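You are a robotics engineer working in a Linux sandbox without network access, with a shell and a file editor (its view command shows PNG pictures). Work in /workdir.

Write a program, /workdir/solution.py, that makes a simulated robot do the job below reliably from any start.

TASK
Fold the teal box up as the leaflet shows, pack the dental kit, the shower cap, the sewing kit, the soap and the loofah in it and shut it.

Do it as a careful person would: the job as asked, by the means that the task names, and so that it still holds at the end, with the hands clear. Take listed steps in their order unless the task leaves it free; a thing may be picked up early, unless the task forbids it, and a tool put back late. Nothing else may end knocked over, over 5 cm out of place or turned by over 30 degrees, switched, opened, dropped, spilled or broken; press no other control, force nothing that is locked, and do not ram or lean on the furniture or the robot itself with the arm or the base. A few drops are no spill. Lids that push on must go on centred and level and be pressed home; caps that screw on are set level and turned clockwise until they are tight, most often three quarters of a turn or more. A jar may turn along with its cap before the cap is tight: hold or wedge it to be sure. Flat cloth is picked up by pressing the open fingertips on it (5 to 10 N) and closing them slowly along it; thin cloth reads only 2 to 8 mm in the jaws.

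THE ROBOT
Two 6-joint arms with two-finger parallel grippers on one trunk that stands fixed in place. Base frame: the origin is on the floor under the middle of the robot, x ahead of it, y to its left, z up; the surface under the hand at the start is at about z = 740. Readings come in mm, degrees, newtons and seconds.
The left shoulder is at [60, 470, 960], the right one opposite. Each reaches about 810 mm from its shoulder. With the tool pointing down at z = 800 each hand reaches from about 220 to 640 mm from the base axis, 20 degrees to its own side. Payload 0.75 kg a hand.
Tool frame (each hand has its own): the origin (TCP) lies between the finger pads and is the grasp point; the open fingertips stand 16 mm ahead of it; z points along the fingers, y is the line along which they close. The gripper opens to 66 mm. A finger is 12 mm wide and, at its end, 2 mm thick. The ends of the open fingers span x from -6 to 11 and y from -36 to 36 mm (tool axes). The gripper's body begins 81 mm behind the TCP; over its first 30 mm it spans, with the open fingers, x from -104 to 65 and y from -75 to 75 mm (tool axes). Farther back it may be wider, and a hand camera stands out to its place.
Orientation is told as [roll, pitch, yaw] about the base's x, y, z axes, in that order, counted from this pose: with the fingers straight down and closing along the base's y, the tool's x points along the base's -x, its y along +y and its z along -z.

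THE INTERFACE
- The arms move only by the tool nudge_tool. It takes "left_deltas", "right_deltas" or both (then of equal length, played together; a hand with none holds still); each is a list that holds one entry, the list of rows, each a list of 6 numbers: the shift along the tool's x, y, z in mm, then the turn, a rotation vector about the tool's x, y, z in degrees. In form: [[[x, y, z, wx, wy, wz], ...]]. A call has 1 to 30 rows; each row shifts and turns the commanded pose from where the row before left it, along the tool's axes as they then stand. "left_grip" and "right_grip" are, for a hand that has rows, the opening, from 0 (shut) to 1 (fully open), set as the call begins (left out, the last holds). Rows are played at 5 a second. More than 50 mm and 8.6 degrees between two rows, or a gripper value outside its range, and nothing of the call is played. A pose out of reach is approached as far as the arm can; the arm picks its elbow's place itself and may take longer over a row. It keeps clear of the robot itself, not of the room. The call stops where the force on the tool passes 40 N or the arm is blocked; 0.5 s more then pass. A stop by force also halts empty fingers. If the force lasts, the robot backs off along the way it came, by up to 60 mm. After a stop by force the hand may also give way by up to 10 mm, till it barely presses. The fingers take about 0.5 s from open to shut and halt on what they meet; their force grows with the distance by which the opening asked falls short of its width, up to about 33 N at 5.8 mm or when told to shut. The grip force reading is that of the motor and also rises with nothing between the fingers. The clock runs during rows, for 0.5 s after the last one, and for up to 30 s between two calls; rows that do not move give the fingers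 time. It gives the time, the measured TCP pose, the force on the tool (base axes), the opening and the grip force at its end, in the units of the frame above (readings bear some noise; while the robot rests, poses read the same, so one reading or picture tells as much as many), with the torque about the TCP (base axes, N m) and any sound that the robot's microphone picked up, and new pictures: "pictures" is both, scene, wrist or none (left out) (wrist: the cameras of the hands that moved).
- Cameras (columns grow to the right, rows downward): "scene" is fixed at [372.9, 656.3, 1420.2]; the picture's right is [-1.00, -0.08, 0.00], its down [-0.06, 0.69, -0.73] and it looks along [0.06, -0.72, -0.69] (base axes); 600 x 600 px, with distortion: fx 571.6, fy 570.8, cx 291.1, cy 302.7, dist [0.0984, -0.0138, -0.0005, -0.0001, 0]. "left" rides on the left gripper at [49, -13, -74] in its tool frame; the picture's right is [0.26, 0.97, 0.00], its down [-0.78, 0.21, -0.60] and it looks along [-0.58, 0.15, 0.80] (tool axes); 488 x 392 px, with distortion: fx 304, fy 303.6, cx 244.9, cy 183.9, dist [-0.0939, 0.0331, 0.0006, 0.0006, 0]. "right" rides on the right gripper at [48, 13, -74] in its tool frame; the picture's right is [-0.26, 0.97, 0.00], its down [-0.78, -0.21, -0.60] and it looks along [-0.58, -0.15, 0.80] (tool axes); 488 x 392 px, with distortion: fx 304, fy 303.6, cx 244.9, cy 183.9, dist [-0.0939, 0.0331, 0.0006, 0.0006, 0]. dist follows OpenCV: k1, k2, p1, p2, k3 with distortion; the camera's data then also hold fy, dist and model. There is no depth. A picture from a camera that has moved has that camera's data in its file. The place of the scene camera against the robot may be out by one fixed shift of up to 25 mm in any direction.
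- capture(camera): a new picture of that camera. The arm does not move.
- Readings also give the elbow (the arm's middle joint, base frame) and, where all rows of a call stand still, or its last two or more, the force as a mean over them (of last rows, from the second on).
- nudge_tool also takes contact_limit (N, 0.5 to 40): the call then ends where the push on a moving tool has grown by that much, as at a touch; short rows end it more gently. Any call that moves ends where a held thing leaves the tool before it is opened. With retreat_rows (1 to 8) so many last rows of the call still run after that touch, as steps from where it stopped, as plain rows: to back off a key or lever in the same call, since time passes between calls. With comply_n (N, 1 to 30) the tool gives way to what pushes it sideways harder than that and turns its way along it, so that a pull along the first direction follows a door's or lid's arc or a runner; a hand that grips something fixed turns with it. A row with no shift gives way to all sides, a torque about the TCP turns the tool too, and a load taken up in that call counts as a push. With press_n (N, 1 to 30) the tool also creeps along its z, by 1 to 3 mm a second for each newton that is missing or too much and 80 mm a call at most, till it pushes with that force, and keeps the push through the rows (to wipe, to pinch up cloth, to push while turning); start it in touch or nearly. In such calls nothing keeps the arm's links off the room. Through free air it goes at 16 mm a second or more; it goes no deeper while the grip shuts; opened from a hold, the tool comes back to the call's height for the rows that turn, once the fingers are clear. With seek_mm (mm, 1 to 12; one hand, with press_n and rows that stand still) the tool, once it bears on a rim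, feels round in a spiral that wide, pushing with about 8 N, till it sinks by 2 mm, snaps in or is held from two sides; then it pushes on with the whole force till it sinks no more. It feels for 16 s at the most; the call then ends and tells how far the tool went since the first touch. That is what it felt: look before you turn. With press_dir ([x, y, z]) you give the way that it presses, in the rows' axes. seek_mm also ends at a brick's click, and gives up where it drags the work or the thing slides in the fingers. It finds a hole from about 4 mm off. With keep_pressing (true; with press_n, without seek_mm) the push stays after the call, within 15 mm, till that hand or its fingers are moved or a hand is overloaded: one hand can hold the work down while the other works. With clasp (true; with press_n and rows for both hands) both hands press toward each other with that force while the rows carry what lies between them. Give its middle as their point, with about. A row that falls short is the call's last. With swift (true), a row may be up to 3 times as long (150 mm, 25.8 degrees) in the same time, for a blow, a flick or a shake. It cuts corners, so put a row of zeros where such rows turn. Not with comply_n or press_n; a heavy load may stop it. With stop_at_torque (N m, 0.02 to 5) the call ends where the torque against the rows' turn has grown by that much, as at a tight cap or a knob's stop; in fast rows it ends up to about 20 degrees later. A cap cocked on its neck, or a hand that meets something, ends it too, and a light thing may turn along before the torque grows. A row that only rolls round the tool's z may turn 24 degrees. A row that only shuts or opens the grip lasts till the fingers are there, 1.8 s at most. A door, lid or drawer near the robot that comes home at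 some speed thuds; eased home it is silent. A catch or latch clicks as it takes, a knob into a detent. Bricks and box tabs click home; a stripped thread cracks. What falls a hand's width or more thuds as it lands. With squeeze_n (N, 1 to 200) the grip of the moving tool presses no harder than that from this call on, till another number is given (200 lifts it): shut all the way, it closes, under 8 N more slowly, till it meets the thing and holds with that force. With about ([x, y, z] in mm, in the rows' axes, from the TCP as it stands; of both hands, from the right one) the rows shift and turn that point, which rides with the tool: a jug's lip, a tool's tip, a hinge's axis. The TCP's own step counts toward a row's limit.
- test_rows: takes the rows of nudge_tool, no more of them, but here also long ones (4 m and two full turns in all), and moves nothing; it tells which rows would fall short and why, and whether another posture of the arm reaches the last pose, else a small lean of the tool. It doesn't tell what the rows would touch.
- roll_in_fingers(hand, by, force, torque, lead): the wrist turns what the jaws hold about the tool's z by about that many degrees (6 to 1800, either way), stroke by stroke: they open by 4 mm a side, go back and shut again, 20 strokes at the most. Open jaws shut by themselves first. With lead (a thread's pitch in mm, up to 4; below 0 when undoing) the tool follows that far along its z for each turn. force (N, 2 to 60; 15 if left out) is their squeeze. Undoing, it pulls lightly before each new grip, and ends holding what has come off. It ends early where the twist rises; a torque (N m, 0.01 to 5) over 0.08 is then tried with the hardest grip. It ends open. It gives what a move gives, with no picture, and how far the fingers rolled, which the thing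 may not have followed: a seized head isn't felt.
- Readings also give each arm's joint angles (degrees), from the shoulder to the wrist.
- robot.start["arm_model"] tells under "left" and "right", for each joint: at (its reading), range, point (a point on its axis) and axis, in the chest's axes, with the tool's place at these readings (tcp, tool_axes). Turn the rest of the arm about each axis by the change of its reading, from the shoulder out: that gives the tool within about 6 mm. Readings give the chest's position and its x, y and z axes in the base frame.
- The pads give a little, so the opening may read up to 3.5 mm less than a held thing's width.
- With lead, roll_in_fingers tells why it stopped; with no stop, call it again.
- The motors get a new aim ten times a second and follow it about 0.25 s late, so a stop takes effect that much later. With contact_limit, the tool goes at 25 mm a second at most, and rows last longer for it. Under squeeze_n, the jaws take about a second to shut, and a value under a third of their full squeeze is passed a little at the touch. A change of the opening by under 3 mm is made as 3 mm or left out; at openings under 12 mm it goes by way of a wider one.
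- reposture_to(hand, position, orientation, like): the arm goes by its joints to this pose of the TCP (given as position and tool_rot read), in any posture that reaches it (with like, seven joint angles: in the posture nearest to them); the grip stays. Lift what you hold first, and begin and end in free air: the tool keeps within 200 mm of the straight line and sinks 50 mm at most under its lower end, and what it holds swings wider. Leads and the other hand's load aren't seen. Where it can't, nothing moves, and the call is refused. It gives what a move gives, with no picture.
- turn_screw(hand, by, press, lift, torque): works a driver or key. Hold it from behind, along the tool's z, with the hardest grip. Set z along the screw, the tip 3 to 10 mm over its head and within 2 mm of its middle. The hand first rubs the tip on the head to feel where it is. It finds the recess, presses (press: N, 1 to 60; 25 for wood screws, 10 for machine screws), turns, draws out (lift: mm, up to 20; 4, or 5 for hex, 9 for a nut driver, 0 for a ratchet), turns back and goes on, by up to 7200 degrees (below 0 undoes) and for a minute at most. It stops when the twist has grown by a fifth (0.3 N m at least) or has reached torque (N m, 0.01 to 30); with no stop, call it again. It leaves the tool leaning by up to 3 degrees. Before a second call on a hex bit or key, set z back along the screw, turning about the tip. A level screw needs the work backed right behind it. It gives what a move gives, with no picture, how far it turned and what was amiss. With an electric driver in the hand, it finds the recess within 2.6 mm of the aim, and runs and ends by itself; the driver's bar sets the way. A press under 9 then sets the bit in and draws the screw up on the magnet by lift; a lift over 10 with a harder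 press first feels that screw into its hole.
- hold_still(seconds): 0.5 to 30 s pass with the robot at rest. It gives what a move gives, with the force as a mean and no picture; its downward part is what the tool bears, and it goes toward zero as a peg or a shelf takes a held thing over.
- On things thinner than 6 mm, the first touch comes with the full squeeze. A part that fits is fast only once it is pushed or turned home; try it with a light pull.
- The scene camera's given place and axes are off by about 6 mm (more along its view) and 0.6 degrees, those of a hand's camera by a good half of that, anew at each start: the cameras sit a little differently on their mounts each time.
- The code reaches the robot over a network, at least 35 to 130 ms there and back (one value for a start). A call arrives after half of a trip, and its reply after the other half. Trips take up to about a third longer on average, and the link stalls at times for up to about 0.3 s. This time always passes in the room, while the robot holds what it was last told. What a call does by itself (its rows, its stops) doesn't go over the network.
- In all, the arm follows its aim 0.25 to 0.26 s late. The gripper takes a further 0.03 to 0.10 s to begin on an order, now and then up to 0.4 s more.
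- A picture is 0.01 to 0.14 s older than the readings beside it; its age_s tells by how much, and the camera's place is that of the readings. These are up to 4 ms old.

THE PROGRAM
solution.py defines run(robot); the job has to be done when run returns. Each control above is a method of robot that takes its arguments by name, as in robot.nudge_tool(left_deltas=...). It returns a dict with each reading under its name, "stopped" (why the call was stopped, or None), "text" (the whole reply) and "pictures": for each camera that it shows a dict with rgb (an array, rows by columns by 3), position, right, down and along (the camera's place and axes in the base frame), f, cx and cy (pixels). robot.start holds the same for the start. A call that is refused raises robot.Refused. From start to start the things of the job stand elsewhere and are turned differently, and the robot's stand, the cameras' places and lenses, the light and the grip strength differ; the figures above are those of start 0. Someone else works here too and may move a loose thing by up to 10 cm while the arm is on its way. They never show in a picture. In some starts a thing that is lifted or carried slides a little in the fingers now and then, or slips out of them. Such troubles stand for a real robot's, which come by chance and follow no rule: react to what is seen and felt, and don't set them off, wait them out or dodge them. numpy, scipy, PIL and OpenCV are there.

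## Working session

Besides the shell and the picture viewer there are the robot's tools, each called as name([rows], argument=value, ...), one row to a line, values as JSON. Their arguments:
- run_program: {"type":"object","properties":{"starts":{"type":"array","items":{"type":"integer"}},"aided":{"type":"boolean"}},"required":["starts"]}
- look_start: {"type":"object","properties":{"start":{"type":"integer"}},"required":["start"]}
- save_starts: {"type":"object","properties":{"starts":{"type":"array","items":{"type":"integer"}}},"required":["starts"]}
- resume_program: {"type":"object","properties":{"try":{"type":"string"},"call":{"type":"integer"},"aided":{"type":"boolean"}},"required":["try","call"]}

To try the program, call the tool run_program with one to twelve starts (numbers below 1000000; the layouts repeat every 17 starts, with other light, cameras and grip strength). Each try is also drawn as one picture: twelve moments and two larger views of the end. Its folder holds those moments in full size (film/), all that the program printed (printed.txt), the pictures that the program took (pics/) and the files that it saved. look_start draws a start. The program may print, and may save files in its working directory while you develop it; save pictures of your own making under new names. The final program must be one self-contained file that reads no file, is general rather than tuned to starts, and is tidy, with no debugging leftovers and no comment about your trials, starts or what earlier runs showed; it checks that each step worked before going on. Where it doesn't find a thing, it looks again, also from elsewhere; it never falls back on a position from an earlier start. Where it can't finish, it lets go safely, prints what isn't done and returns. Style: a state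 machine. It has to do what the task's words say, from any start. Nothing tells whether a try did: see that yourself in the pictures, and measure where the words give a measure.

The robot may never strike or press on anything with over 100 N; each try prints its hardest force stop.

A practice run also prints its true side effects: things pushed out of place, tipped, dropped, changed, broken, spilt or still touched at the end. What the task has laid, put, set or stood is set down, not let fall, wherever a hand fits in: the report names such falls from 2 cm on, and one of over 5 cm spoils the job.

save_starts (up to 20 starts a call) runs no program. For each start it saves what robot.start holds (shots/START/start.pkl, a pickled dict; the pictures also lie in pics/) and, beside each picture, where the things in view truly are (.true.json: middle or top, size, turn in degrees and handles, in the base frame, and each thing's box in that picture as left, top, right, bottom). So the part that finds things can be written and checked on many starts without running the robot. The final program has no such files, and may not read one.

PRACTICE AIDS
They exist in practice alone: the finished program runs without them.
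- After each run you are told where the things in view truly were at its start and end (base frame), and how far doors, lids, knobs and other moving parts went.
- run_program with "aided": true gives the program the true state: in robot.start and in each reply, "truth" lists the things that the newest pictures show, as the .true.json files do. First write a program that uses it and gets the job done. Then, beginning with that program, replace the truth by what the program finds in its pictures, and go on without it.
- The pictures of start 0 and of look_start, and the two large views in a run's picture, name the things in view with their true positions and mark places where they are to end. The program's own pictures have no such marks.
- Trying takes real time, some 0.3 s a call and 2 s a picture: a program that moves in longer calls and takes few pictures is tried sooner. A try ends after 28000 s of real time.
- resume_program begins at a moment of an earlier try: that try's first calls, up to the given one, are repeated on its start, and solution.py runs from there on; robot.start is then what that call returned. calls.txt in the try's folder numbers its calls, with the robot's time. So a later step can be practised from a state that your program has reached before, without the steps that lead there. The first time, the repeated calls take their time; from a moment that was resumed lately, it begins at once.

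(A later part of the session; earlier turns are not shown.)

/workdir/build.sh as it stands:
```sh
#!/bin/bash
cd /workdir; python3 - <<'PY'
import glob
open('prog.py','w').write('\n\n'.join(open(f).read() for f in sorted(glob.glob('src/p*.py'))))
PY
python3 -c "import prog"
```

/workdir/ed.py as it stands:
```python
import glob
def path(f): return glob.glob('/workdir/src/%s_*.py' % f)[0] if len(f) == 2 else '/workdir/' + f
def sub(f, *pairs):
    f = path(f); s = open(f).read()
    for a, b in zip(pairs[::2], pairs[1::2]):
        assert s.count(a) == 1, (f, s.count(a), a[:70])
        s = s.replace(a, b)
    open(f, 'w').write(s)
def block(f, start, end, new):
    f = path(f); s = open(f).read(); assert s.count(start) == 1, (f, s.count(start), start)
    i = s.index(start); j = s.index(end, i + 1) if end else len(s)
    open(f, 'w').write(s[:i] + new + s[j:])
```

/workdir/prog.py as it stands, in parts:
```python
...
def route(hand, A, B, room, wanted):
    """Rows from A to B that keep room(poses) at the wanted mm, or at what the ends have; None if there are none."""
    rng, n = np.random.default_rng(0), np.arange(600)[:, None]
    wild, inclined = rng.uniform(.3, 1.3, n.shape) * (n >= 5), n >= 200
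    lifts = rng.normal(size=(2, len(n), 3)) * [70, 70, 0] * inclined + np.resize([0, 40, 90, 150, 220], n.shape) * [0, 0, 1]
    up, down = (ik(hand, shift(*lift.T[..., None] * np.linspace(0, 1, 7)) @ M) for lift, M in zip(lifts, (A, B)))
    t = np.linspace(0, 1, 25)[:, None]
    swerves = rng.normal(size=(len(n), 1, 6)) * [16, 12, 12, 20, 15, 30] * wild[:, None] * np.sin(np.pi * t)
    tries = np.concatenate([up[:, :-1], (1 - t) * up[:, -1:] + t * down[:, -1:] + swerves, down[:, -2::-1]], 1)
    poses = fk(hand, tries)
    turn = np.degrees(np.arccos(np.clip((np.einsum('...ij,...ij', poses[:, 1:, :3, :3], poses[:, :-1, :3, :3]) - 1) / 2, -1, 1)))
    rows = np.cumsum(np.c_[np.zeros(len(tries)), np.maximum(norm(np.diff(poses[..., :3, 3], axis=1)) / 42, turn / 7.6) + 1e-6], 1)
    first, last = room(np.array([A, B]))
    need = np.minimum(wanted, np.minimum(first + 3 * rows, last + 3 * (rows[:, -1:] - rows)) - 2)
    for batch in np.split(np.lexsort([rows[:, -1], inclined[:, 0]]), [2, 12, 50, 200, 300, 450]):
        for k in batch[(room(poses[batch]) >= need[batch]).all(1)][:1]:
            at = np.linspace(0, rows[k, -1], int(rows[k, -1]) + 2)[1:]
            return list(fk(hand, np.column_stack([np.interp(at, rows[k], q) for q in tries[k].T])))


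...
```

```bash
cd /workdir && sed -n 401,790p src/p8_job.py
```

```text
                after = BOX.state(after, **{step.name: at_rest(reached)})
        except Failed as trouble:
            print(step.name + ':', trouble)
            self.withdraw(worker)
            after = step.before
        if step.press:
            self.let_go(holder)
        self.box = np.r_[self.box[:4], after[4:]]
        self.look_at_box(plan.stroke.frame[:3, 3], [step.after, step.before] + step.failures)
        if step.achieved(self.box, self.tries['the fold ' + step.name] > 2) and (step.name != 'tabs' or hands.clicks or self.tries['the fold tabs'] > 2):
            self.done.add(step.name)
            if step.name == 'tabs':
                self.box = BOX.state(self.box, **dict.fromkeys(TRAY, 90))
        elif step.name == 'tabs':
            self.done.discard('inner')
        return self.choose

    def pack(self):
        """Takes an item to the box, or to a place from which that can be done."""
        name = self.next_item()
        if not name:
            hopeful = any(self.within_reach(name) > -np.inf or in_box(self.items[name], self.box, 12) for name in self.unpacked())
            return self.set_out if hopeful and self.tries['moving the box for packing'] < 8 else self.dislodge
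        self.attempt('packing the ' + name, 10)
        self.seek(name)
        way = self.find_transfer(name)
        if way and self.pick(name, way):
            self.put(name, way)
            self.seek(name)
            if self.stowed(name):
                self.done.add(name)
        return self.choose

    def dislodge(self):
        """Pushes an item so that it, or one beside it, can be taken more easily; one that is in the box may stay as it is."""
        self.attempt('pushing an item')
        rating = max(map(self.within_reach, self.unpacked()))
        for distance, name, swerve, side in itertools.product((35, 60, 85), self.unpacked(), (0, -20, 20), range(0, 360, 90)):
            shape, state = self.items[name]
            heading, blocks = state[3] + side + swerve, self.blocks(name)
            way = state + np.linspace(5, distance, 6)[:, None] * [cosd(heading), sind(heading), 0, 0, 0]
            swept = np.concatenate([apply(stand(s), outline_points(shape)) for s in way])
            then = copy.copy(self)
            then.items = {**self.items, name: Item(shape, way[-1])}
            push = (self.floor_at(way[-1, :3], name) == state[2] and self.room.inside(swept).min() > 10 and gap((swept, 0), blocks) > 0
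                    and self.room.shove(shape, state, heading, distance, blocks, height=8))
            if push and max(map(then.within_reach, self.unpacked())) > rating + 3:
                self.slide_along(push, 0, 0)
                self.items = then.items
                self.seek(name)
                return self.choose
        inside = {name for name in self.unpacked() if in_box(self.items[name], self.box, 12)}
        if inside:
            self.done, self.excused = self.done | inside, self.excused | inside
            return self.choose
        return self.fetch_board if self.board_waits in (None, {'shut'}) else self.put_board_back

    def inspect(self):
        """Looks whether all items are still in the box before it is shut."""
        views = self.tour(self.box[:3], self.blocks(), {}, peering=True) + self.hands.capture('scene')
        self.watch_box(views)
        astray = {name for name in ITEMS if self.watch_item(name, views, 120) and not self.stowed(name)}
        self.done = self.done - astray if astray else self.done | {'inspection'}
        return self.choose

    def next_item(self):
        """The long item if it can be packed; else, of those that need no new grip, the one with the fewest slots to choose from."""
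        ways = {}
        for name in self.unpacked():
            way = self.find_transfer(name)
            if way and is_long(ITEMS[name]):
                return name
            if way:
                ways[name] = (not way.direct, self.ease(name, stand(self.box)[None])[0])
        return min(ways, key=ways.get, default=None)

    def within_reach(self, name):
        """The rating of the best grip on an item."""
        shape, state = self.items[name]
        return picks(self.room, shape, self.item_blocks(name), stand(state)).max()

    def ease(self, name, places):
        spots = self.stopovers(name)
        return slot_share(self.room, self.items[name], self.item_blocks(name), spots[spots[:, 2, 3] > TABLE + 7][::3],
                          BOX.state(unplaced(self.box), tilt=0), places)

    def find_transfer(self, name):
        item, others = self.items[name], self.item_blocks(name)
        reserved = [(stand(self.box) @ shift(*LONG_SLOTS[0]), np.array([75., 24, 60]))
                    for other in self.unpacked() if other != name and is_long(ITEMS[other])]
        goals, costs = berths(item, self.box, others + reserved, bool(reserved))
        if self.piling or not len(goals):
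            goals, costs = map(np.concatenate, zip((goals, costs), piles(item, self.box, others, reserved)))
        return transfer(self.room, item, BOX.blocks(self.box, ['base']) + others, goals,
                        varied(costs, self.tries['packing the ' + name] // 3), self.stopovers(name))

    def pick(self, name, way):
        """Lifts an item; tells whether it was still where it had been seen."""
        hands, hand, arm = self.hands, way.hand, self.hands.arm[way.hand]
        shape, state = self.items[name]
        wide = min(OPEN, way.width + PICK_PLAY)
        self.approach({hand: shift(z=60) @ stand(state) @ way.grip}, {hand: wide}, (way.goal @ way.grip)[None])
        if not self.watch_item(name, hands.capture(hand), 120) or norm((self.items[name].state - state)[[0, 1, 3]]) > 10:
            self.tries['doubting the ' + name] += 1
            if self.tries['doubting the ' + name] % 2:
                return False
            self.items[name] = Item(shape, state)
        pose = stand(self.items[name].state) @ way.grip
        hands.go(hand, shift(z=28) @ pose, mm=9)
        arm.trim()
        hands.go(hand, pose, mm=8)
        if arm.error()[2] > 6:
            raise Failed('a finger stands on the ' + name)
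        hands.stay(hand, 6, grip=0, squeeze_n=ITEM_SQUEEZE)
        if not -13 < arm.width - way.width < 5:
            raise Failed('the ' + name + ' is not between the jaws')
        arm.opening = way.width
        points = apply(inv(way.grip), outline_points(shape)[::2])
        hands.cargo[hand] = np.c_[points, np.full(len(points), 10)]
        hands.go(hand, shift(z=45) @ pose, mm=12)
        return True

    def put(self, name, way):
        """Carries the held item to its goal or, failing that, back to where it was, and sets it down."""
        hands, hand = self.hands, way.hand
        shape, state = self.items[name]
        for goal in (way.goal, way.goal, stand(state)):
            pose = goal @ way.grip
            with contextlib.suppress(Blocked):
                if any(hands.cross({hand: shift(z=70) @ pose}, self.blocks(name), {}, wanted) for wanted in LEEWAYS):
                    if goal is not way.goal or not way.direct or self.check_box(hands.capture(hand, 'scene')):
                        break
            if not hands.laden(hand):
                break
        else:
            raise Failed('no free way for the ' + name)
        if not hands.laden(hand):
            self.items[name] = Item(shape, np.r_[hands.arm[hand].pose()[:2, 3], TABLE, state[3:]])
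            raise Failed('the ' + name + ' has slipped out')
        self.items[name] = Item(shape, np.r_[goal[:3, 3], atand(goal[1, 0], goal[0, 0]), 0])
        hands.go(hand, shift(z=28) @ pose, mm=9)
        hands.arm[hand].trim()
        hands.go(hand, shift(z=-1) @ pose, mm=6)
        hands.stay(hand, 3, grip=way.width + PUT_PLAY)
        hands.cargo[hand] = np.zeros((0, 4))
        hands.go(hand, shift(z=20) @ pose, shift(z=75) @ pose, mm=15)

    def seek(self, name):
        """Looks for an item where it was last, then from other places and ever farther round."""
        been, views = {}, []
        for radius in (120, 200, 400, 600):
            last = self.items[name].state[:3]
            target = last if radius < 300 else (last + self.box[:3]) / 2
            views = views[-3:-1] + self.tour(target, self.blocks(), been, peering=True) + self.hands.capture('scene')
            if BOX.bears(self.box, last):
                self.watch_box(views)
            elif not self.check_box(views):
                self.look_at_box()
            if self.watch_item(name, views, radius):
                return self.refresh_room()
        raise Hidden('the ' + name + ' is not to be seen')

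    def stopovers(self, name):
        """Free places for an item on the table and on the board."""
        outline = outline_points(self.items[name].shape)
        table = places_of(grid(range(240, 600, 35), range(-400, 500, 35), range(0, 180, 30)))
        table = table[(gap((apply(table, outline), 0), self.blocks(name) + [DECK]) > 25) & (self.room.inside(apply(table, outline)).min(1) > 5)]
        board = places_of(grid(range(-60, 61, 20), range(-90, 91, 30), range(0, 180, 30)))
        board = stand(self.board) @ shift(z=BOARD.thick - TABLE) @ board[(abs(apply(board, outline)[..., :2]) < BOARD.size[:2] / 2 + 8).all((1, 2))]
        return np.r_[table, board[gap((apply(board, outline), 0), self.item_blocks(name) + BOX.blocks(self.box)) > 12]]

    def finish(self):
        self.hands.travel({h: self.hands.rest(h, self.blocks()) for h in HANDS}, self.blocks())
        print('The box is folded, packed and shut.')

    def recover(self, trouble):
        """Gets the hands clear after a failure, and looks again."""
        print('Trouble:', trouble)
        self.tries['recovering'] += 1
        for hand in sorted(HANDS, key=lambda h: -self.hands.arm[h].pose()[2, 3]):
            self.withdraw(hand)
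        if isinstance(trouble, Hopeless) or self.tries['recovering'] > 30:
            left = [name for name in sum(STAGES, []) + list(ITEMS) + ['shut'] if name not in self.done]
            print('Not done:', ', '.join(left + ['putting the board back'] * (self.board_waits is not None)))
            return None
        return self.uncover if isinstance(trouble, Hidden) else self.review if self.room else self.survey

    def uncover(self):
        """Takes the box well away from its place, since it may hide an item."""
        self.attempt('finding an item', 3)
        chart = Chart(self.room, self.box)
        self.bring_box(chart, sorted(self.room.roomy([self.box], chart)[0], key=lambda k: abs(chart.far[k] - 200)), 0)
        for name in self.unpacked():
            self.seek(name)
        return self.choose

    def review(self):
        self.look_at_box(rivals=rockings(self.box))
        if self.board_waits is not None or self.unpacked():
            self.look_at_board(self.board[:2])
        return self.choose

    # -------------------------------------------------------------- handiwork

    def approach(self, goals, grips, work):
        """Takes hands to their goals; a hand without one gets out of the way of the other's work."""
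        for hand, other in OTHER.items():
            if other not in goals:
                poses = np.r_[work, [goals[hand]]]
                if apart(arm_balls(hand, poses), arm_balls(other, self.hands.arm[other].aim)).min() < 90:
                    goals = {**goals, other: self.hands.rest(other, self.blocks())}
        self.hands.travel(goals, self.blocks(), {h: grips[h] for h in grips if h in goals})

    def hold_down(self, hand, pose, press, tolerance):
        """Sets the shut fingers down, anew if they land too far to the box's front or back, and presses."""
        hands, arm = self.hands, self.hands.arm[hand]
        hands.go(hand, shift(z=9) @ pose, mm=8)
        arm.trim()
        hands.go(hand, pose, mm=8)
        for _ in range(4):
            if abs(arm.error() @ stand(self.box)[:3, 1]) > tolerance:
                arm.bias[:2] -= .7 * arm.error()[:2]
                hands.go(hand, shift(z=24) @ pose, pose, mm=8)
        hands.stay(hand, 3, load=(0, 0, -press, *MID))

    def perform(self, hand, stroke, place, press):
        """Plays a stroke while the other hand presses and pushes back; gives the angle that it gauged."""
        hands, other = self.hands, OTHER[hand]
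        arm, frame, flip = hands.arm[hand], place @ stroke.frame, rot('z', stroke.flip)
        hold, goal, bias, reached = hands.arm[other].aim, arm.aim, arm.bias.copy(), None
        share, clicks = .45 if slippery(hold) else self.step.share, hands.clicks
        for m in stroke.moves:
            force, point = frame[:3, :3] @ m.force, apply(flip, m.point)
            goals = [frame @ M @ flip for M in m.poses] or [goal]
            goal = goals[-1]
            for _ in range(4):
                if press:
                    press = max(press - max(hands.arm[other].force - 29, 0), 4)
                try:
                    if press and not hands.arm[other].load[2]:
                        hands.go(other, hold, least=2, load=(0, 0, -press, *MID))
                    path = [arm.aim]
                    for M in goals:
                        path += line(path[-1], M, m.mm, 8 if m.mm > 20 else 4, m.rows)
                    paths, loads = {hand: path[1:]}, {hand: (*force, *point)}
                    if press:
                        paths[other], loads[other] = [hold] * len(paths[hand]), (*-share * force[:2], -press, *MID)
                    if goals:
                        hands.move(paths, loads, {hand: m.grip}, squeeze_n=CARD_SQUEEZE if m.grip == 0 else None)
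                    if m.duty != 'click' or hands.clicks > clicks:
                        break
                except Blocked as stop:
                    if 'left the tool' in str(stop) or other + ' hand' in str(stop):
                        goals, press = [goal], press and press - 4 * ('force' in str(stop))
                    elif m.force[2] < -8 or 'reach' in str(stop) and norm((arm.pose() - goal)[:3, 3]) < 12:
                        goals = []
                    else:
                        raise
            u, _, w = apply(inv(frame) @ arm.pose(), point)
            off = (apply(arm.pose(), point) - apply(goal, point)) @ frame[:3, :3]
            if m.duty == 'feel':
                if abs(off[2]) > 6:
                    raise Failed('the table is not where it should be')
                frame = frame @ shift(z=off[2])
            elif m.duty == 'aim':
                arm.trim()
                bias = arm.bias.copy()
            elif m.duty == 'edge' and off[0] < -4:
                raise Failed('the finger has missed the edge')
            elif m.duty in ('squeeze', 'sunk') and (off[0] > 12 or hands.arm[other].error()[2] < -8):
                self.tries[SLIPPED] += 1
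                raise Failed(SLIPPED)
            elif m.duty == 'squeeze':
                arm.trim()
            elif m.duty == 'sunk' and off[2] > 8:
                raise Failed('the flap stands on the wall')
            elif m.duty == 'stay low':
                arm.bias[2] -= np.clip(off[2] - .5, 0, 5)
            elif m.duty == 'rise':
                arm.bias = bias
            elif m.duty in GRIPPED and not .8 < arm.width < GRIPPED[m.duty]:
                raise Failed('the card is not between the jaws')
            elif m.duty == 'gauge':
                reached = atand(w - 1.5, u) % 360 + 2
            elif m.duty == 'release':
                self.let_go(other)
                press = 0
        return reached

    def let_go(self, hand):
        """Lifts a hand that presses on something."""
        arm = self.hands.arm[hand]
        if apply(arm.aim, MID)[2] < TABLE + WALL_TOP + 15:
            self.hands.stay(hand, 2, load=NO_LOAD)
            backs = shift(z=np.array([-45, -32, -20, -8]) * (apply(arm.aim, MID)[2] > TABLE + WALL_TOP - 15))
            paths = shift(z=np.array([8, 65])) @ arm.aim @ backs[:, None]
            path = paths[np.argmax(np.minimum(reach(hand, paths, arm.offsets).min(1), ENOUGH))]
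            self.hands.go(hand, shift(z=8) @ arm.aim, *path, mm=20, least=0)

    def withdraw(self, hand):
        """Sets down what a hand holds, opens it a little and lifts it clear, whatever it was doing."""
        arm = self.hands.arm[hand]
        if self.hands.laden(hand):
            height = apply(arm.pose(), self.hands.cargo[hand][:, :3])[:, 2].min() - TABLE - 12
            with contextlib.suppress(Blocked):
                self.hands.go(hand, shift(z=-height) @ arm.pose(), mm=6, contact_limit=20)
        with contextlib.suppress(Blocked):
            self.hands.go(hand, arm.pose(), least=3, load=NO_LOAD, grip=min(OPEN, arm.width + 14))
        self.hands.cargo[hand] = np.zeros((0, 4))
        try:
            rise = np.clip(TABLE + 130 - arm.aim[2, 3], 20, 110)
            ways = grid((0, -.4, .4), (0, -.4, .4), (1, .6))[:, None] * np.linspace(0, rise, 6)[1:, None]
            paths = shift(*np.moveaxis(ways, -1, 0)) @ arm.aim
            room = self.hands.room(hand, paths, [], self.hands.arm[OTHER[hand]].pose(), 0).min(1)
            self.hands.go(hand, paths[np.argmax(np.minimum(room, 4)), -1], mm=15)
            self.hands.settle(hand)
        except Blocked as stop:
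            print('The', hand, 'hand is held up:', stop)

    def pinch_along(self, hand, path, states):
        """Pinches a wall of the box at the first pose, takes it along the others through these states and lets go."""
        hands = self.hands
        self.approach({hand: path[0] @ shift(z=-55)}, {hand: 36}, path)
        if not self.check_box(hands.capture(hand, 'scene')):
            raise Failed('the box has moved')
        hands.go(hand, path[0], mm=12)
        hands.stay(hand, 3, grip=0, squeeze_n=CARD_SQUEEZE)
        if not .8 < hands.arm[hand].width < 12:
            raise Failed('the wall is not between the jaws')
        try:
            hands.go(hand, *shift(z=2) @ path[1:], path[-1], mm=20, deg=5)
        finally:
            state = states[np.argmin([norm(untwist(inv(M) @ hands.arm[hand].pose())) for M in path])]
            self.place_box(min(rockings(state), key=lambda form: abs(form[4] - state[4])))
        hands.stay(hand, 2, grip=30)
        hands.go(hand, path[-1] @ shift(z=-60))

    def set_down(self, hand, pose, press):
        hands, arm = self.hands, self.hands.arm[hand]
        hands.go(hand, shift(z=30) @ pose, mm=9)
        arm.trim()
        hands.go(hand, pose, mm=7)
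        hands.stay(hand, 3, load=(0, 0, -press, *MID))
        if arm.error()[2] > 5 + 4 * slippery(pose):
            self.room.missteps += 1
            raise Failed('the fingers stand on something')

    def slide_along(self, paths, press, push, most=15):
        """Sets shut fingers down, takes them along their paths with these forces and makes up for so much lag at the most.

        Two hands clasp what lies between them.
        """
        def play(rows, push, **pace):
            hands.lead({h: shift(*11 * inward[h][rows].T) @ paths[h][rows] for h in paths},
                       {h: (*(push * way + CLASP * inward[h][rows[-1]])[:2], -press, *MID) for h in paths}, **pace)

        hands, arms = self.hands, [self.hands.arm[h] for h in paths]
        tips = {h: apply(path, [MID])[:, 0] * [1, 1, 0] for h, path in paths.items()}
        middle = np.mean([*tips.values()], 0)
        way, inward = unit(middle[-1] - middle[0]), {h: unit(middle - tips[h]) for h in paths}
        self.approach({h: shift(z=55) @ path[0] for h, path in paths.items()}, dict.fromkeys(paths, 0), np.concatenate([*paths.values()]))
        for h, path in paths.items():
            self.set_down(h, path[0], press)
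        for _ in range(3):
            k = np.argmin(norm(middle[:-1] - np.mean([apply(arm.aim, MID) for arm in arms], 0)))
            with contextlib.suppress(Blocked):
                if len(arms) == 2:
                    play([k], 0, least=10)
                play([k + 1], push, mm=6)
                play(range(k + 1, len(middle)), push)
                lag = np.mean([arm.error() for arm in arms], 0)
                for arm in arms:
                    arm.bias[:2] -= np.clip(lag if len(arms) == 2 else min(lag @ way, 0) * way, -most, most)[:2]
                play([-1], push, least=3)
                break
        for arm in arms:
            arm.bias = np.zeros(3)
        hands.lead({h: [shift(*-9 * inward[h][-1]) @ hands.arm[h].pose()] for h in paths}, dict.fromkeys(paths, (0, 0, -press, *MID)), least=4)
        for h in paths:
            self.let_go(h)


def run(robot):
    Job(robot).run()
```

```bash
cd /workdir && python3 - <<'E'
from ed import *
sub('p4', "[2, 12, 50, 200, 300, 450]", "[2, 12, *range(50, len(n), 50)]")
E
./build.sh && python3 mem.py | tail -5 && cp -r src src_094
```

```text
tour [0, 2] 0.0
route [0, 77] 0.2
stop [0, 4] 0.0
ease [0, 5] 6.1
250
```

run_program(starts=[122,124,129,130,132,133,135,145], aided=true)

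```text
start 122: the program ran to its end; ended at 1166 s after 667 calls; force stops 1, the hardest at 40 N; side effects: none; picture: runs/094_start122/film.png
truly, at the start (base frame, mm): teal box middle [317.0, 129.0, 741.0], turned 52.0 degrees; dental kit middle [612.0, -200.0, 758.0], turned -136.0 degrees; teal box inside top [316.0, 130.0, 743.0], turned 52.0 degrees; shower cap middle [589.0, -108.0, 758.0], turned -136.0 degrees; sewing kit middle [520.0, -175.0, 756.0], turned -136.0 degrees; soap middle [527.0, -45.0, 757.0], turned -136.0 degrees; loofah middle [459.0, -112.0, 759.0], turned -136.0 degrees; teal box front wall middle [406.0, 60.0, 741.0], turned to -0.0 degrees (shut 90.0, open 0.0); teal box wall top middle [429.0, 42.0, 741.0], turned to -0.0 degrees (shut 90.0, open 0.0); teal box left side middle [239.0, 28.0, 741.0], turned to 0.0 degrees (shut 90.0, open 0.0); teal box inner wall middle [451.0, 25.0, 741.0], turned to -0.0 degrees (shut 90.0, open 0.0); teal box left front ear middle [328.0, -41.0, 741.0], turned to -0.0 degrees (shut 90.0, open 0.0); teal box right side middle [395.0, 229.0, 741.0], turned to 0.0 degrees (shut 90.0, open 0.0); teal box back wall middle [228.0, 198.0, 741.0], turned to -0.0 degrees (shut 90.0, open 0.0); teal box right front ear middle [484.0, 160.0, 741.0], turned to -0.0 degrees (shut 90.0, open 0.0); teal box left back ear middle [151.0, 97.0, 741.0], turned to 0.0 degrees (shut 90.0, open 0.0)
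truly, at the end (base frame, mm): teal box middle [333.0, 62.0, 742.0], turned -22.0 degrees; teal box inside top [333.0, 64.0, 743.0], turned -22.0 degrees; welcome box leaflet middle [608.0, 360.0, 873.0], turned -41.0 degrees; sundries board middle [547.0, -134.0, 744.0], turned -136.0 degrees; teal box back wall middle [366.0, 144.0, 767.0], turned to 87.6 degrees (shut 90.0, open 0.0)
truly, parts that move: teal box front wall turns from 90 (shut) to 0 (open) degrees: -0 at the start, -1.1 to 90.5 on the way, 89.5 at the end; teal box wall top turns from 90 (shut) to 0 (open) degrees: -0 at the start, -0.3 to 127.9 on the way, 94.9 at the end; teal box left side turns from 90 (shut) to 0 (open) degrees: 0 at the start, 0 to 160.4 on the way, 90.1 at the end; teal box inner wall turns from 90 (shut) to 0 (open) degrees: -0 at the start, -0 to 108.5 on the way, 84.3 at the end; teal box left front ear turns from 90 (shut) to 0 (open) degrees: -0 at the start, -76.5 to 158.8 on the way, 89.6 at the end; teal box right side turns from 90 (shut) to 0 (open) degrees: 0 at the start, 0 to 161.2 on the way, 90.1 at the end; teal box back wall turns from 90 (shut) to 0 (open) degrees: -0 at the start, -2.8 to 89.8 on the way, 87.6 at the end; teal box right front ear turns from 90 (shut) to 0 (open) degrees: -0 at the start, -78.4 to 155.6 on the way, 89.6 at the end

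start 124: the program ran to its end; ended at 1290 s after 763 calls; force stops 3, the hardest at 41 N; side effects: none; picture: runs/094_start124/film.png
truly, at the start (base frame, mm): teal box middle [270.0, 149.0, 741.0], turned 43.0 degrees; dental kit middle [604.0, -157.0, 758.0], turned -137.0 degrees; teal box inside top [268.0, 150.0, 743.0], turned 43.0 degrees; shower cap middle [584.0, -64.0, 758.0], turned -137.0 degrees; sewing kit middle [513.0, -129.0, 756.0], turned -137.0 degrees; soap middle [524.0, 1.0, 757.0], turned -137.0 degrees; loofah middle [453.0, -64.0, 759.0], turned -137.0 degrees; teal box front wall middle [345.0, 66.0, 741.0], turned to -0.0 degrees (shut 90.0, open 0.0); teal box wall top middle [365.0, 45.0, 741.0], turned to -0.0 degrees (shut 90.0, open 0.0); teal box inner wall middle [384.0, 24.0, 741.0], turned to -0.0 degrees (shut 90.0, open 0.0); teal box right front ear middle [439.0, 152.0, 741.0], turned to -0.0 degrees (shut 90.0, open 0.0); teal box right side middle [363.0, 235.0, 741.0], turned to 0.0 degrees (shut 90.0, open 0.0); teal box left front ear middle [252.0, -20.0, 741.0], turned to -0.0 degrees (shut 90.0, open 0.0); teal box left side middle [176.0, 63.0, 741.0], turned to -0.0 degrees (shut 90.0, open 0.0); teal box back wall middle [194.0, 232.0, 741.0], turned to -0.0 degrees (shut 90.0, open 0.0); teal box right back ear middle [288.0, 317.0, 741.0], turned to 0.0 degrees (shut 90.0, open 0.0)
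truly, at the end (base frame, mm): teal box middle [345.0, 85.0, 742.0], turned -50.0 degrees; welcome box leaflet middle [546.0, 454.0, 873.0], turned -41.0 degrees; teal box left lid wing middle [288.0, 161.0, 771.0], turned to 96.5 degrees (shut 90.0, open 0.0); teal box left side middle [281.0, 163.0, 767.0], turned to 90.3 degrees (shut 90.0, open 0.0); teal box back wall middle [413.0, 141.0, 767.0], turned to 87.6 degrees (shut 90.0, open 0.0)
truly, parts that move: teal box front wall turns from 90 (shut) to 0 (open) degrees: -0 at the start, -0.2 to 90.5 on the way, 89.5 at the end; teal box wall top turns from 90 (shut) to 0 (open) degrees: -0 at the start, -0.4 to 131.9 on the way, 95 at the end; teal box inner wall turns from 90 (shut) to 0 (open) degrees: -0 at the start, -0 to 105.4 on the way, 84.2 at the end; teal box right front ear turns from 90 (shut) to 0 (open) degrees: -0 at the start, -77.4 to 158.4 on the way, 89.6 at the end; teal box right side turns from 90 (shut) to 0 (open) degrees: 0 at the start, 0 to 160.1 on the way, 90.9 at the end; teal box left front ear turns from 90 (shut) to 0 (open) degrees: -0 at the start, -77.7 to 154.4 on the way, 89.6 at the end; teal box left side turns from 90 (shut) to 0 (open) degrees: -0 at the start, -0 to 160.8 on the way, 90.3 at the end; teal box back wall turns from 90 (shut) to 0 (open) degrees: -0 at the start, -1.3 to 91.4 on the way, 87.6 at the end

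start 129: the program ran to its end; ended at 1389 s after 784 calls; force stops 3, the hardest at 46 N; side effects: none; picture: runs/094_start129/film.png
truly, at the start (base frame, mm): teal box middle [301.0, 294.0, 741.0], turned 48.0 degrees; dental kit middle [532.0, 27.0, 758.0], turned 31.0 degrees; teal box inside top [300.0, 295.0, 743.0], turned 48.0 degrees; shower cap middle [532.0, -68.0, 758.0], turned 31.0 degrees; sewing kit middle [615.0, -19.0, 756.0], turned 31.0 degrees; soap middle [577.0, -144.0, 757.0], turned 31.0 degrees; loofah middle [659.0, -95.0, 759.0], turned 31.0 degrees; teal box front wall middle [385.0, 219.0, 741.0], turned to -0.0 degrees (shut 90.0, open 0.0); teal box wall top middle [407.0, 200.0, 741.0], turned to -0.0 degrees (shut 90.0, open 0.0); teal box inner wall middle [428.0, 181.0, 741.0], turned to -0.0 degrees (shut 90.0, open 0.0); teal box left side middle [217.0, 199.0, 741.0], turned to 0.0 degrees (shut 90.0, open 0.0); teal box left front ear middle [301.0, 124.0, 741.0], turned to -0.0 degrees (shut 90.0, open 0.0); teal box right side middle [386.0, 389.0, 741.0], turned to 0.0 degrees (shut 90.0, open 0.0); teal box right front ear middle [470.0, 314.0, 741.0], turned to -0.0 degrees (shut 90.0, open 0.0); teal box back wall middle [217.0, 368.0, 741.0], turned to -0.0 degrees (shut 90.0, open 0.0); teal box right back ear middle [302.0, 463.0, 741.0], turned to 0.0 degrees (shut 90.0, open 0.0)
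truly, at the end (base frame, mm): teal box left lid wing middle [290.0, 276.0, 771.0], turned to 96.6 degrees (shut 90.0, open 0.0); teal box left side middle [283.0, 280.0, 767.0], turned to 89.8 degrees (shut 90.0, open 0.0); teal box back wall middle [412.0, 242.0, 767.0], turned to 87.6 degrees (shut 90.0, open 0.0); welcome box leaflet middle [701.0, 473.0, 873.0], turned -29.0 degrees; teal box lid middle [344.0, 198.0, 790.0], turned to 93.8 degrees (shut 90.0, open 0.0); teal box wall top middle [268.0, 149.0, 792.0], turned to 94.9 degrees (shut 90.0, open 0.0); teal box lid flap middle [275.0, 153.0, 767.0], turned to 85.9 degrees (shut 90.0, open 0.0); teal box inner wall middle [271.0, 151.0, 767.0], turned to 84.2 degrees (shut 90.0, open 0.0); teal box front wall middle [265.0, 147.0, 767.0], turned to 89.5 degrees (shut 90.0, open 0.0); teal box right lid wing middle [393.0, 117.0, 771.0], turned to 96.0 degrees (shut 90.0, open 0.0); teal box right side middle [393.0, 109.0, 767.0], turned to 89.8 degrees (shut 90.0, open 0.0)
truly, parts that move: teal box front wall turns from 90 (shut) to 0 (open) degrees: -0 at the start, -0 to 90.5 on the way, 89.5 at the end; teal box wall top turns from 90 (shut) to 0 (open) degrees: -0 at the start, -0 to 127.2 on the way, 94.9 at the end; teal box inner wall turns from 90 (shut) to 0 (open) degrees: -0 at the start, -0 to 101 on the way, 84.2 at the end; teal box left side turns from 90 (shut) to 0 (open) degrees: 0 at the start, 0 to 152.6 on the way, 89.8 at the end; teal box left front ear turns from 90 (shut) to 0 (open) degrees: -0 at the start, -41.3 to 160 on the way, 89.6 at the end; teal box right side turns from 90 (shut) to 0 (open) degrees: 0 at the start, 0 to 147.4 on the way, 89.8 at the end; teal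 box right front ear turns from 90 (shut) to 0 (open) degrees: -0 at the start, -28.7 to 159.5 on the way, 89.6 at the end; teal box back wall turns from 90 (shut) to 0 (open) degrees: -0 at the start, -3 to 91.1 on the way, 87.6 at the end

start 130: the program ran to its end; ended at 1147 s after 629 calls; force stops 1, the hardest at 40 N; side effects: none; picture: runs/094_start130/film.png
truly, at the start (base frame, mm): teal box middle [308.0, 230.0, 741.0], turned 29.0 degrees; dental kit middle [623.0, -179.0, 758.0], turned -139.0 degrees; teal box inside top [308.0, 232.0, 743.0], turned 29.0 degrees; shower cap middle [607.0, -85.0, 758.0], turned -139.0 degrees; sewing kit middle [534.0, -148.0, 756.0], turned -139.0 degrees; soap middle [549.0, -19.0, 757.0], turned -139.0 degrees; loofah middle [476.0, -81.0, 759.0], turned -139.0 degrees; sundries board middle [564.0, -109.0, 744.0], turned -139.0 degrees; teal box inner wall middle [390.0, 82.0, 741.0], turned to -0.0 degrees (shut 90.0, open 0.0); teal box left front ear middle [251.0, 71.0, 741.0], turned to -0.0 degrees (shut 90.0, open 0.0); teal box wall top middle [376.0, 107.0, 741.0], turned to -0.0 degrees (shut 90.0, open 0.0); teal box front wall middle [363.0, 132.0, 741.0], turned to -0.0 degrees (shut 90.0, open 0.0); teal box left side middle [197.0, 169.0, 741.0], turned to 0.0 degrees (shut 90.0, open 0.0); teal box right front ear middle [474.0, 193.0, 741.0], turned to -0.0 degrees (shut 90.0, open 0.0); teal box back wall middle [254.0, 329.0, 741.0], turned to -0.0 degrees (shut 90.0, open 0.0); teal box right side middle [420.0, 292.0, 741.0], turned to 0.0 degrees (shut 90.0, open 0.0)
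truly, at the end (base frame, mm): teal box middle [328.0, 53.0, 742.0], turned -23.0 degrees; welcome box leaflet middle [665.0, 389.0, 873.0], turned -52.0 degrees; teal box back wall middle [362.0, 134.0, 767.0], turned to 87.6 degrees (shut 90.0, open 0.0)
truly, parts that move: teal box inner wall turns from 90 (shut) to 0 (open) degrees: -0 at the start, -0 to 109.1 on the way, 84.3 at the end; teal box left front ear turns from 90 (shut) to 0 (open) degrees: -0 at the start, -77.7 to 159.2 on the way, 89.6 at the end; teal box wall top turns from 90 (shut) to 0 (open) degrees: -0 at the start, -0 to 126.4 on the way, 94.9 at the end; teal box front wall turns from 90 (shut) to 0 (open) degrees: -0 at the start, -0 to 90.5 on the way, 89.5 at the end; teal box left side turns from 90 (shut) to 0 (open) degrees: 0 at the start, 0 to 161.1 on the way, 89.8 at the end; teal box right front ear turns from 90 (shut) to 0 (open) degrees: -0 at the start, -78.6 to 160.5 on the way, 89.6 at the end; teal box back wall turns from 90 (shut) to 0 (open) degrees: -0 at the start, -1 to 91.9 on the way, 87.6 at the end; teal box right side turns from 90 (shut) to 0 (open) degrees: 0 at the start, 0 to 161.1 on the way, 89.8 at the end

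start 132: the program ran to its end; ended at 1213 s after 688 calls; force stops 0; side effects: none; picture: runs/094_start132/film.png
truly, at the start (base frame, mm): teal box middle [307.0, 138.0, 741.0], turned 56.0 degrees; dental kit middle [643.0, 69.0, 758.0], turned -32.0 degrees; teal box inside top [306.0, 139.0, 743.0], turned 56.0 degrees; shower cap middle [559.0, 25.0, 758.0], turned -32.0 degrees; sewing kit middle [640.0, -26.0, 756.0], turned -32.0 degrees; soap middle [512.0, -49.0, 757.0], turned -32.0 degrees; loofah middle [594.0, -100.0, 759.0], turned -32.0 degrees; teal box right side middle [379.0, 243.0, 741.0], turned to 0.0 degrees (shut 90.0, open 0.0); teal box right front ear middle [472.0, 180.0, 741.0], turned to -0.0 degrees (shut 90.0, open 0.0); teal box right back ear middle [286.0, 306.0, 741.0], turned to 0.0 degrees (shut 90.0, open 0.0); teal box front wall middle [400.0, 75.0, 741.0], turned to -0.0 degrees (shut 90.0, open 0.0); teal box left front ear middle [329.0, -30.0, 741.0], turned to -0.0 degrees (shut 90.0, open 0.0); teal box wall top middle [424.0, 59.0, 741.0], turned to -0.0 degrees (shut 90.0, open 0.0); teal box inner wall middle [448.0, 43.0, 741.0], turned to -0.0 degrees (shut 90.0, open 0.0); teal box back wall middle [214.0, 201.0, 741.0], turned to -0.0 degrees (shut 90.0, open 0.0); welcome box leaflet middle [544.0, 447.0, 873.0], turned -48.0 degrees
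truly, at the end (base frame, mm): teal box inside top [346.0, 27.0, 743.0], turned -15.0 degrees; welcome box leaflet middle [544.0, 447.0, 873.0], turned -48.0 degrees
truly, parts that move: teal box right side turns from 90 (shut) to 0 (open) degrees: 0 at the start, 0 to 161.3 on the way, 90 at the end; teal box right front ear turns from 90 (shut) to 0 (open) degrees: -0 at the start, -78.9 to 158.9 on the way, 89.6 at the end; teal box right back ear turns from 90 (shut) to 0 (open) degrees: 0 at the start, -78.9 to 162.5 on the way, 90.1 at the end; teal box front wall turns from 90 (shut) to 0 (open) degrees: -0 at the start, -1.5 to 90.5 on the way, 89.5 at the end; teal box left front ear turns from 90 (shut) to 0 (open) degrees: -0 at the start, -77.7 to 151.1 on the way, 89.6 at the end; teal box wall top turns from 90 (shut) to 0 (open) degrees: -0 at the start, -0.3 to 131.1 on the way, 95 at the end; teal box inner wall turns from 90 (shut) to 0 (open) degrees: -0 at the start, -0 to 109.7 on the way, 84.2 at the end; teal box back wall turns from 90 (shut) to 0 (open) degrees: -0 at the start, -3.8 to 90.2 on the way, 87.6 at the end

start 133: the program ran to its end; ended at 1465 s after 886 calls; force stops 6, the hardest at 48 N; side effects: none; picture: runs/094_start133/film.png
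truly, at the start (base frame, mm): teal box middle [302.0, 229.0, 741.0], turned 54.0 degrees; dental kit middle [576.0, 74.0, 758.0], turned -19.0 degrees; teal box inside top [300.0, 230.0, 743.0], turned 54.0 degrees; shower cap middle [504.0, 12.0, 758.0], turned -19.0 degrees; sewing kit middle [595.0, -19.0, 756.0], turned -19.0 degrees; soap middle [475.0, -71.0, 757.0], turned -19.0 degrees; loofah middle [566.0, -102.0, 759.0], turned -19.0 degrees; teal box front wall middle [393.0, 163.0, 741.0], turned to -0.0 degrees (shut 90.0, open 0.0); teal box right side middle [376.0, 332.0, 741.0], turned to 0.0 degrees (shut 90.0, open 0.0); teal box wall top middle [416.0, 146.0, 741.0], turned to -0.0 degrees (shut 90.0, open 0.0); teal box right front ear middle [467.0, 266.0, 741.0], turned to -0.0 degrees (shut 90.0, open 0.0); teal box back wall middle [211.0, 295.0, 741.0], turned to -0.0 degrees (shut 90.0, open 0.0); teal box inner wall middle [439.0, 130.0, 741.0], turned to -0.0 degrees (shut 90.0, open 0.0); teal box left side middle [227.0, 126.0, 741.0], turned to 0.0 degrees (shut 90.0, open 0.0); teal box right back ear middle [286.0, 397.0, 741.0], turned to 0.0 degrees (shut 90.0, open 0.0); teal box left front ear middle [319.0, 60.0, 741.0], turned to -0.0 degrees (shut 90.0, open 0.0)
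truly, at the end (base frame, mm): teal box middle [325.0, 118.0, 742.0], turned -25.0 degrees; dental kit middle [350.0, 174.0, 753.0], turned -23.0 degrees; teal box inside top [325.0, 120.0, 743.0], turned -25.0 degrees; shower cap middle [375.0, 118.0, 753.0], turned -27.0 degrees; sewing kit middle [306.0, 156.0, 752.0], turned -24.0 degrees; soap middle [277.0, 103.0, 753.0], turned -23.0 degrees; loofah middle [347.0, 73.0, 754.0], turned -25.0 degrees; teal box left lid wing middle [280.0, 252.0, 864.0], turned to 90.3 degrees (shut 90.0, open 0.0); teal box left side middle [233.0, 160.0, 767.0], turned to 90.8 degrees (shut 90.0, open 0.0); teal box left back ear middle [293.0, 224.0, 767.0], turned to 89.4 degrees (shut 90.0, open 0.0); teal box wall top middle [290.0, 42.0, 792.0], turned to 94.9 degrees (shut 90.0, open 0.0); teal box front wall middle [288.0, 39.0, 767.0], turned to 89.5 degrees (shut 90.0, open 0.0); teal box inner wall middle [291.0, 46.0, 767.0], turned to 84.2 degrees (shut 90.0, open 0.0); teal box lid middle [376.0, 230.0, 860.0], turned to 42.9 degrees (shut 90.0, open 0.0); teal box lid flap middle [372.0, 221.0, 960.0], turned to 29.8 degrees (shut 90.0, open 0.0); teal box back wall middle [368.0, 213.0, 760.0], turned to 46.3 degrees (shut 90.0, open 0.0)
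truly, parts that move: teal box front wall turns from 90 (shut) to 0 (open) degrees: -0 at the start, -0 to 90.5 on the way, 89.5 at the end; teal box right side turns from 90 (shut) to 0 (open) degrees: 0 at the start, 0 to 161.2 on the way, 90.7 at the end; teal box wall top turns from 90 (shut) to 0 (open) degrees: -0 at the start, -0 to 130.7 on the way, 94.9 at the end; teal box right front ear turns from 90 (shut) to 0 (open) degrees: -0 at the start, -78.6 to 160 on the way, 89.6 at the end; teal box back wall turns from 90 (shut) to 0 (open) degrees: -0 at the start, -1.6 to 90.9 on the way, 46.3 at the end; teal box inner wall turns from 90 (shut) to 0 (open) degrees: -0 at the start, -0 to 109.1 on the way, 84.2 at the end; teal box left side turns from 90 (shut) to 0 (open) degrees: 0 at the start, 0 to 161 on the way, 90.8 at the end; teal box right back ear turns from 90 (shut) to 0 (open) degrees: 0 at the start, -78.5 to 157.1 on the way, 88.7 at the end

start 135: the program ran to its end; ended at 1254 s after 673 calls; force stops 2, the hardest at 48 N; side effects: none; picture: runs/094_start135/film.png
truly, at the start (base frame, mm): teal box middle [304.0, 206.0, 741.0], turned 80.0 degrees; dental kit middle [636.0, -20.0, 758.0], turned -68.0 degrees; teal box inside top [303.0, 206.0, 743.0], turned 80.0 degrees; shower cap middle [542.0, -7.0, 758.0], turned -68.0 degrees; sewing kit middle [579.0, -96.0, 756.0], turned -68.0 degrees; soap middle [461.0, -41.0, 757.0], turned -68.0 degrees; loofah middle [497.0, -130.0, 759.0], turned -68.0 degrees; teal box left side middle [282.0, 80.0, 741.0], turned to 0.0 degrees (shut 90.0, open 0.0); teal box front wall middle [415.0, 186.0, 741.0], turned to -0.0 degrees (shut 90.0, open 0.0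); teal box left front ear middle [393.0, 61.0, 741.0], turned to -0.0 degrees (shut 90.0, open 0.0); teal box wall top middle [443.0, 181.0, 741.0], turned to -0.0 degrees (shut 90.0, open 0.0); teal box back wall middle [194.0, 225.0, 741.0], turned to -0.0 degrees (shut 90.0, open 0.0); teal box inner wall middle [471.0, 176.0, 741.0], turned to -0.0 degrees (shut 90.0, open 0.0); teal box right side middle [327.0, 331.0, 741.0], turned to 0.0 degrees (shut 90.0, open 0.0); teal box right front ear middle [437.0, 311.0, 741.0], turned to -0.0 degrees (shut 90.0, open 0.0); teal box right back ear middle [217.0, 350.0, 741.0], turned to 0.0 degrees (shut 90.0, open 0.0)
truly, at the end (base frame, mm): welcome box leaflet middle [449.0, 533.0, 873.0], turned -41.0 degrees; teal box back wall middle [357.0, 202.0, 767.0], turned to 87.6 degrees (shut 90.0, open 0.0); teal box lid middle [327.0, 128.0, 791.0], turned to 93.6 degrees (shut 90.0, open 0.0); teal box left lid wing middle [238.0, 160.0, 771.0], turned to 96.9 degrees (shut 90.0, open 0.0); teal box left side middle [230.0, 159.0, 767.0], turned to 89.8 degrees (shut 90.0, open 0.0)
truly, parts that move: teal box left side turns from 90 (shut) to 0 (open) degrees: 0 at the start, 0 to 160.8 on the way, 89.8 at the end; teal box front wall turns from 90 (shut) to 0 (open) degrees: -0 at the start, -0.1 to 90.5 on the way, 89.5 at the end; teal box left front ear turns from 90 (shut) to 0 (open) degrees: -0 at the start, -77.9 to 160.3 on the way, 89.6 at the end; teal box wall top turns from 90 (shut) to 0 (open) degrees: -0 at the start, -0 to 126.9 on the way, 95 at the end; teal box back wall turns from 90 (shut) to 0 (open) degrees: -0 at the start, -1.5 to 91.4 on the way, 87.6 at the end; teal box inner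 wall turns from 90 (shut) to 0 (open) degrees: -0 at the start, -0 to 108.6 on the way, 84.2 at the end; teal box right side turns from 90 (shut) to 0 (open) degrees: 0 at the start, 0 to 161.4 on the way, 90 at the end; teal box right front ear turns from 90 (shut) to 0 (open) degrees: -0 at the start, -78.9 to 159.6 on the way, 89.6 at the end

start 145: the program ran to its end; ended at 1307 s after 747 calls; force stops 2, the hardest at 42 N; side effects: none; picture: runs/094_start145/film.png
truly, at the start (base frame, mm): teal box middle [312.0, 274.0, 741.0], turned 55.0 degrees; dental kit middle [627.0, 40.0, 758.0], turned -68.0 degrees; teal box inside top [311.0, 275.0, 743.0], turned 55.0 degrees; shower cap middle [533.0, 54.0, 758.0], turned -68.0 degrees; sewing kit middle [569.0, -35.0, 756.0], turned -68.0 degrees; soap middle [451.0, 21.0, 757.0], turned -68.0 degrees; loofah middle [487.0, -68.0, 759.0], turned -68.0 degrees; teal box front wall middle [404.0, 209.0, 741.0], turned to -0.0 degrees (shut 90.0, open 0.0); teal box wall top middle [427.0, 192.0, 741.0], turned to -0.0 degrees (shut 90.0, open 0.0); teal box inner wall middle [451.0, 176.0, 741.0], turned to -0.0 degrees (shut 90.0, open 0.0); teal box left side middle [239.0, 171.0, 741.0], turned to 0.0 degrees (shut 90.0, open 0.0); teal box left front ear middle [330.0, 106.0, 741.0], turned to -0.0 degrees (shut 90.0, open 0.0); teal box right side middle [386.0, 378.0, 741.0], turned to 0.0 degrees (shut 90.0, open 0.0); teal box right front ear middle [478.0, 312.0, 741.0], turned to -0.0 degrees (shut 90.0, open 0.0); teal box back wall middle [221.0, 339.0, 741.0], turned to -0.0 degrees (shut 90.0, open 0.0); teal box right back ear middle [295.0, 443.0, 741.0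], turned to 0.0 degrees (shut 90.0, open 0.0)
truly, at the end (base frame, mm): welcome box leaflet middle [617.0, 402.0, 873.0], turned -38.0 degrees; teal box back wall middle [370.0, 285.0, 767.0], turned to 87.7 degrees (shut 90.0, open 0.0); teal box right lid wing middle [493.0, 256.0, 769.0], turned to 95.1 degrees (shut 90.0, open 0.0); teal box right side middle [501.0, 255.0, 767.0], turned to 89.8 degrees (shut 90.0, open 0.0); teal box lid middle [408.0, 214.0, 789.0], turned to 94.6 degrees (shut 90.0, open 0.0); teal box left side middle [321.0, 161.0, 767.0], turned to 89.8 degrees (shut 90.0, open 0.0); teal box wall top middle [450.0, 134.0, 792.0], turned to 94.9 degrees (shut 90.0, open 0.0); teal box inner wall middle [448.0, 137.0, 767.0], turned to 84.3 degrees (shut 90.0, open 0.0); teal box front wall middle [452.0, 131.0, 767.0], turned to 89.5 degrees (shut 90.0, open 0.0)
truly, parts that move: teal box front wall turns from 90 (shut) to 0 (open) degrees: -0 at the start, -0.2 to 90.5 on the way, 89.5 at the end; teal box wall top turns from 90 (shut) to 0 (open) degrees: -0 at the start, -0.2 to 136 on the way, 94.9 at the end; teal box inner wall turns from 90 (shut) to 0 (open) degrees: -0 at the start, -0 to 108.7 on the way, 84.3 at the end; teal box left side turns from 90 (shut) to 0 (open) degrees: 0 at the start, 0 to 161.1 on the way, 89.8 at the end; teal box left front ear turns from 90 (shut) to 0 (open) degrees: -0 at the start, -78.7 to 159.9 on the way, 89.6 at the end; teal box right side turns from 90 (shut) to 0 (open) degrees: 0 at the start, 0 to 160.8 on the way, 89.8 at the end; teal box right front ear turns from 90 (shut) to 0 (open) degrees: -0 at the start, -76.8 to 160.4 on the way, 89.6 at the end; teal box back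 wall turns from 90 (shut) to 0 (open) degrees: -0 at the start, -0.7 to 91.4 on the way, 87.7 at the end
```

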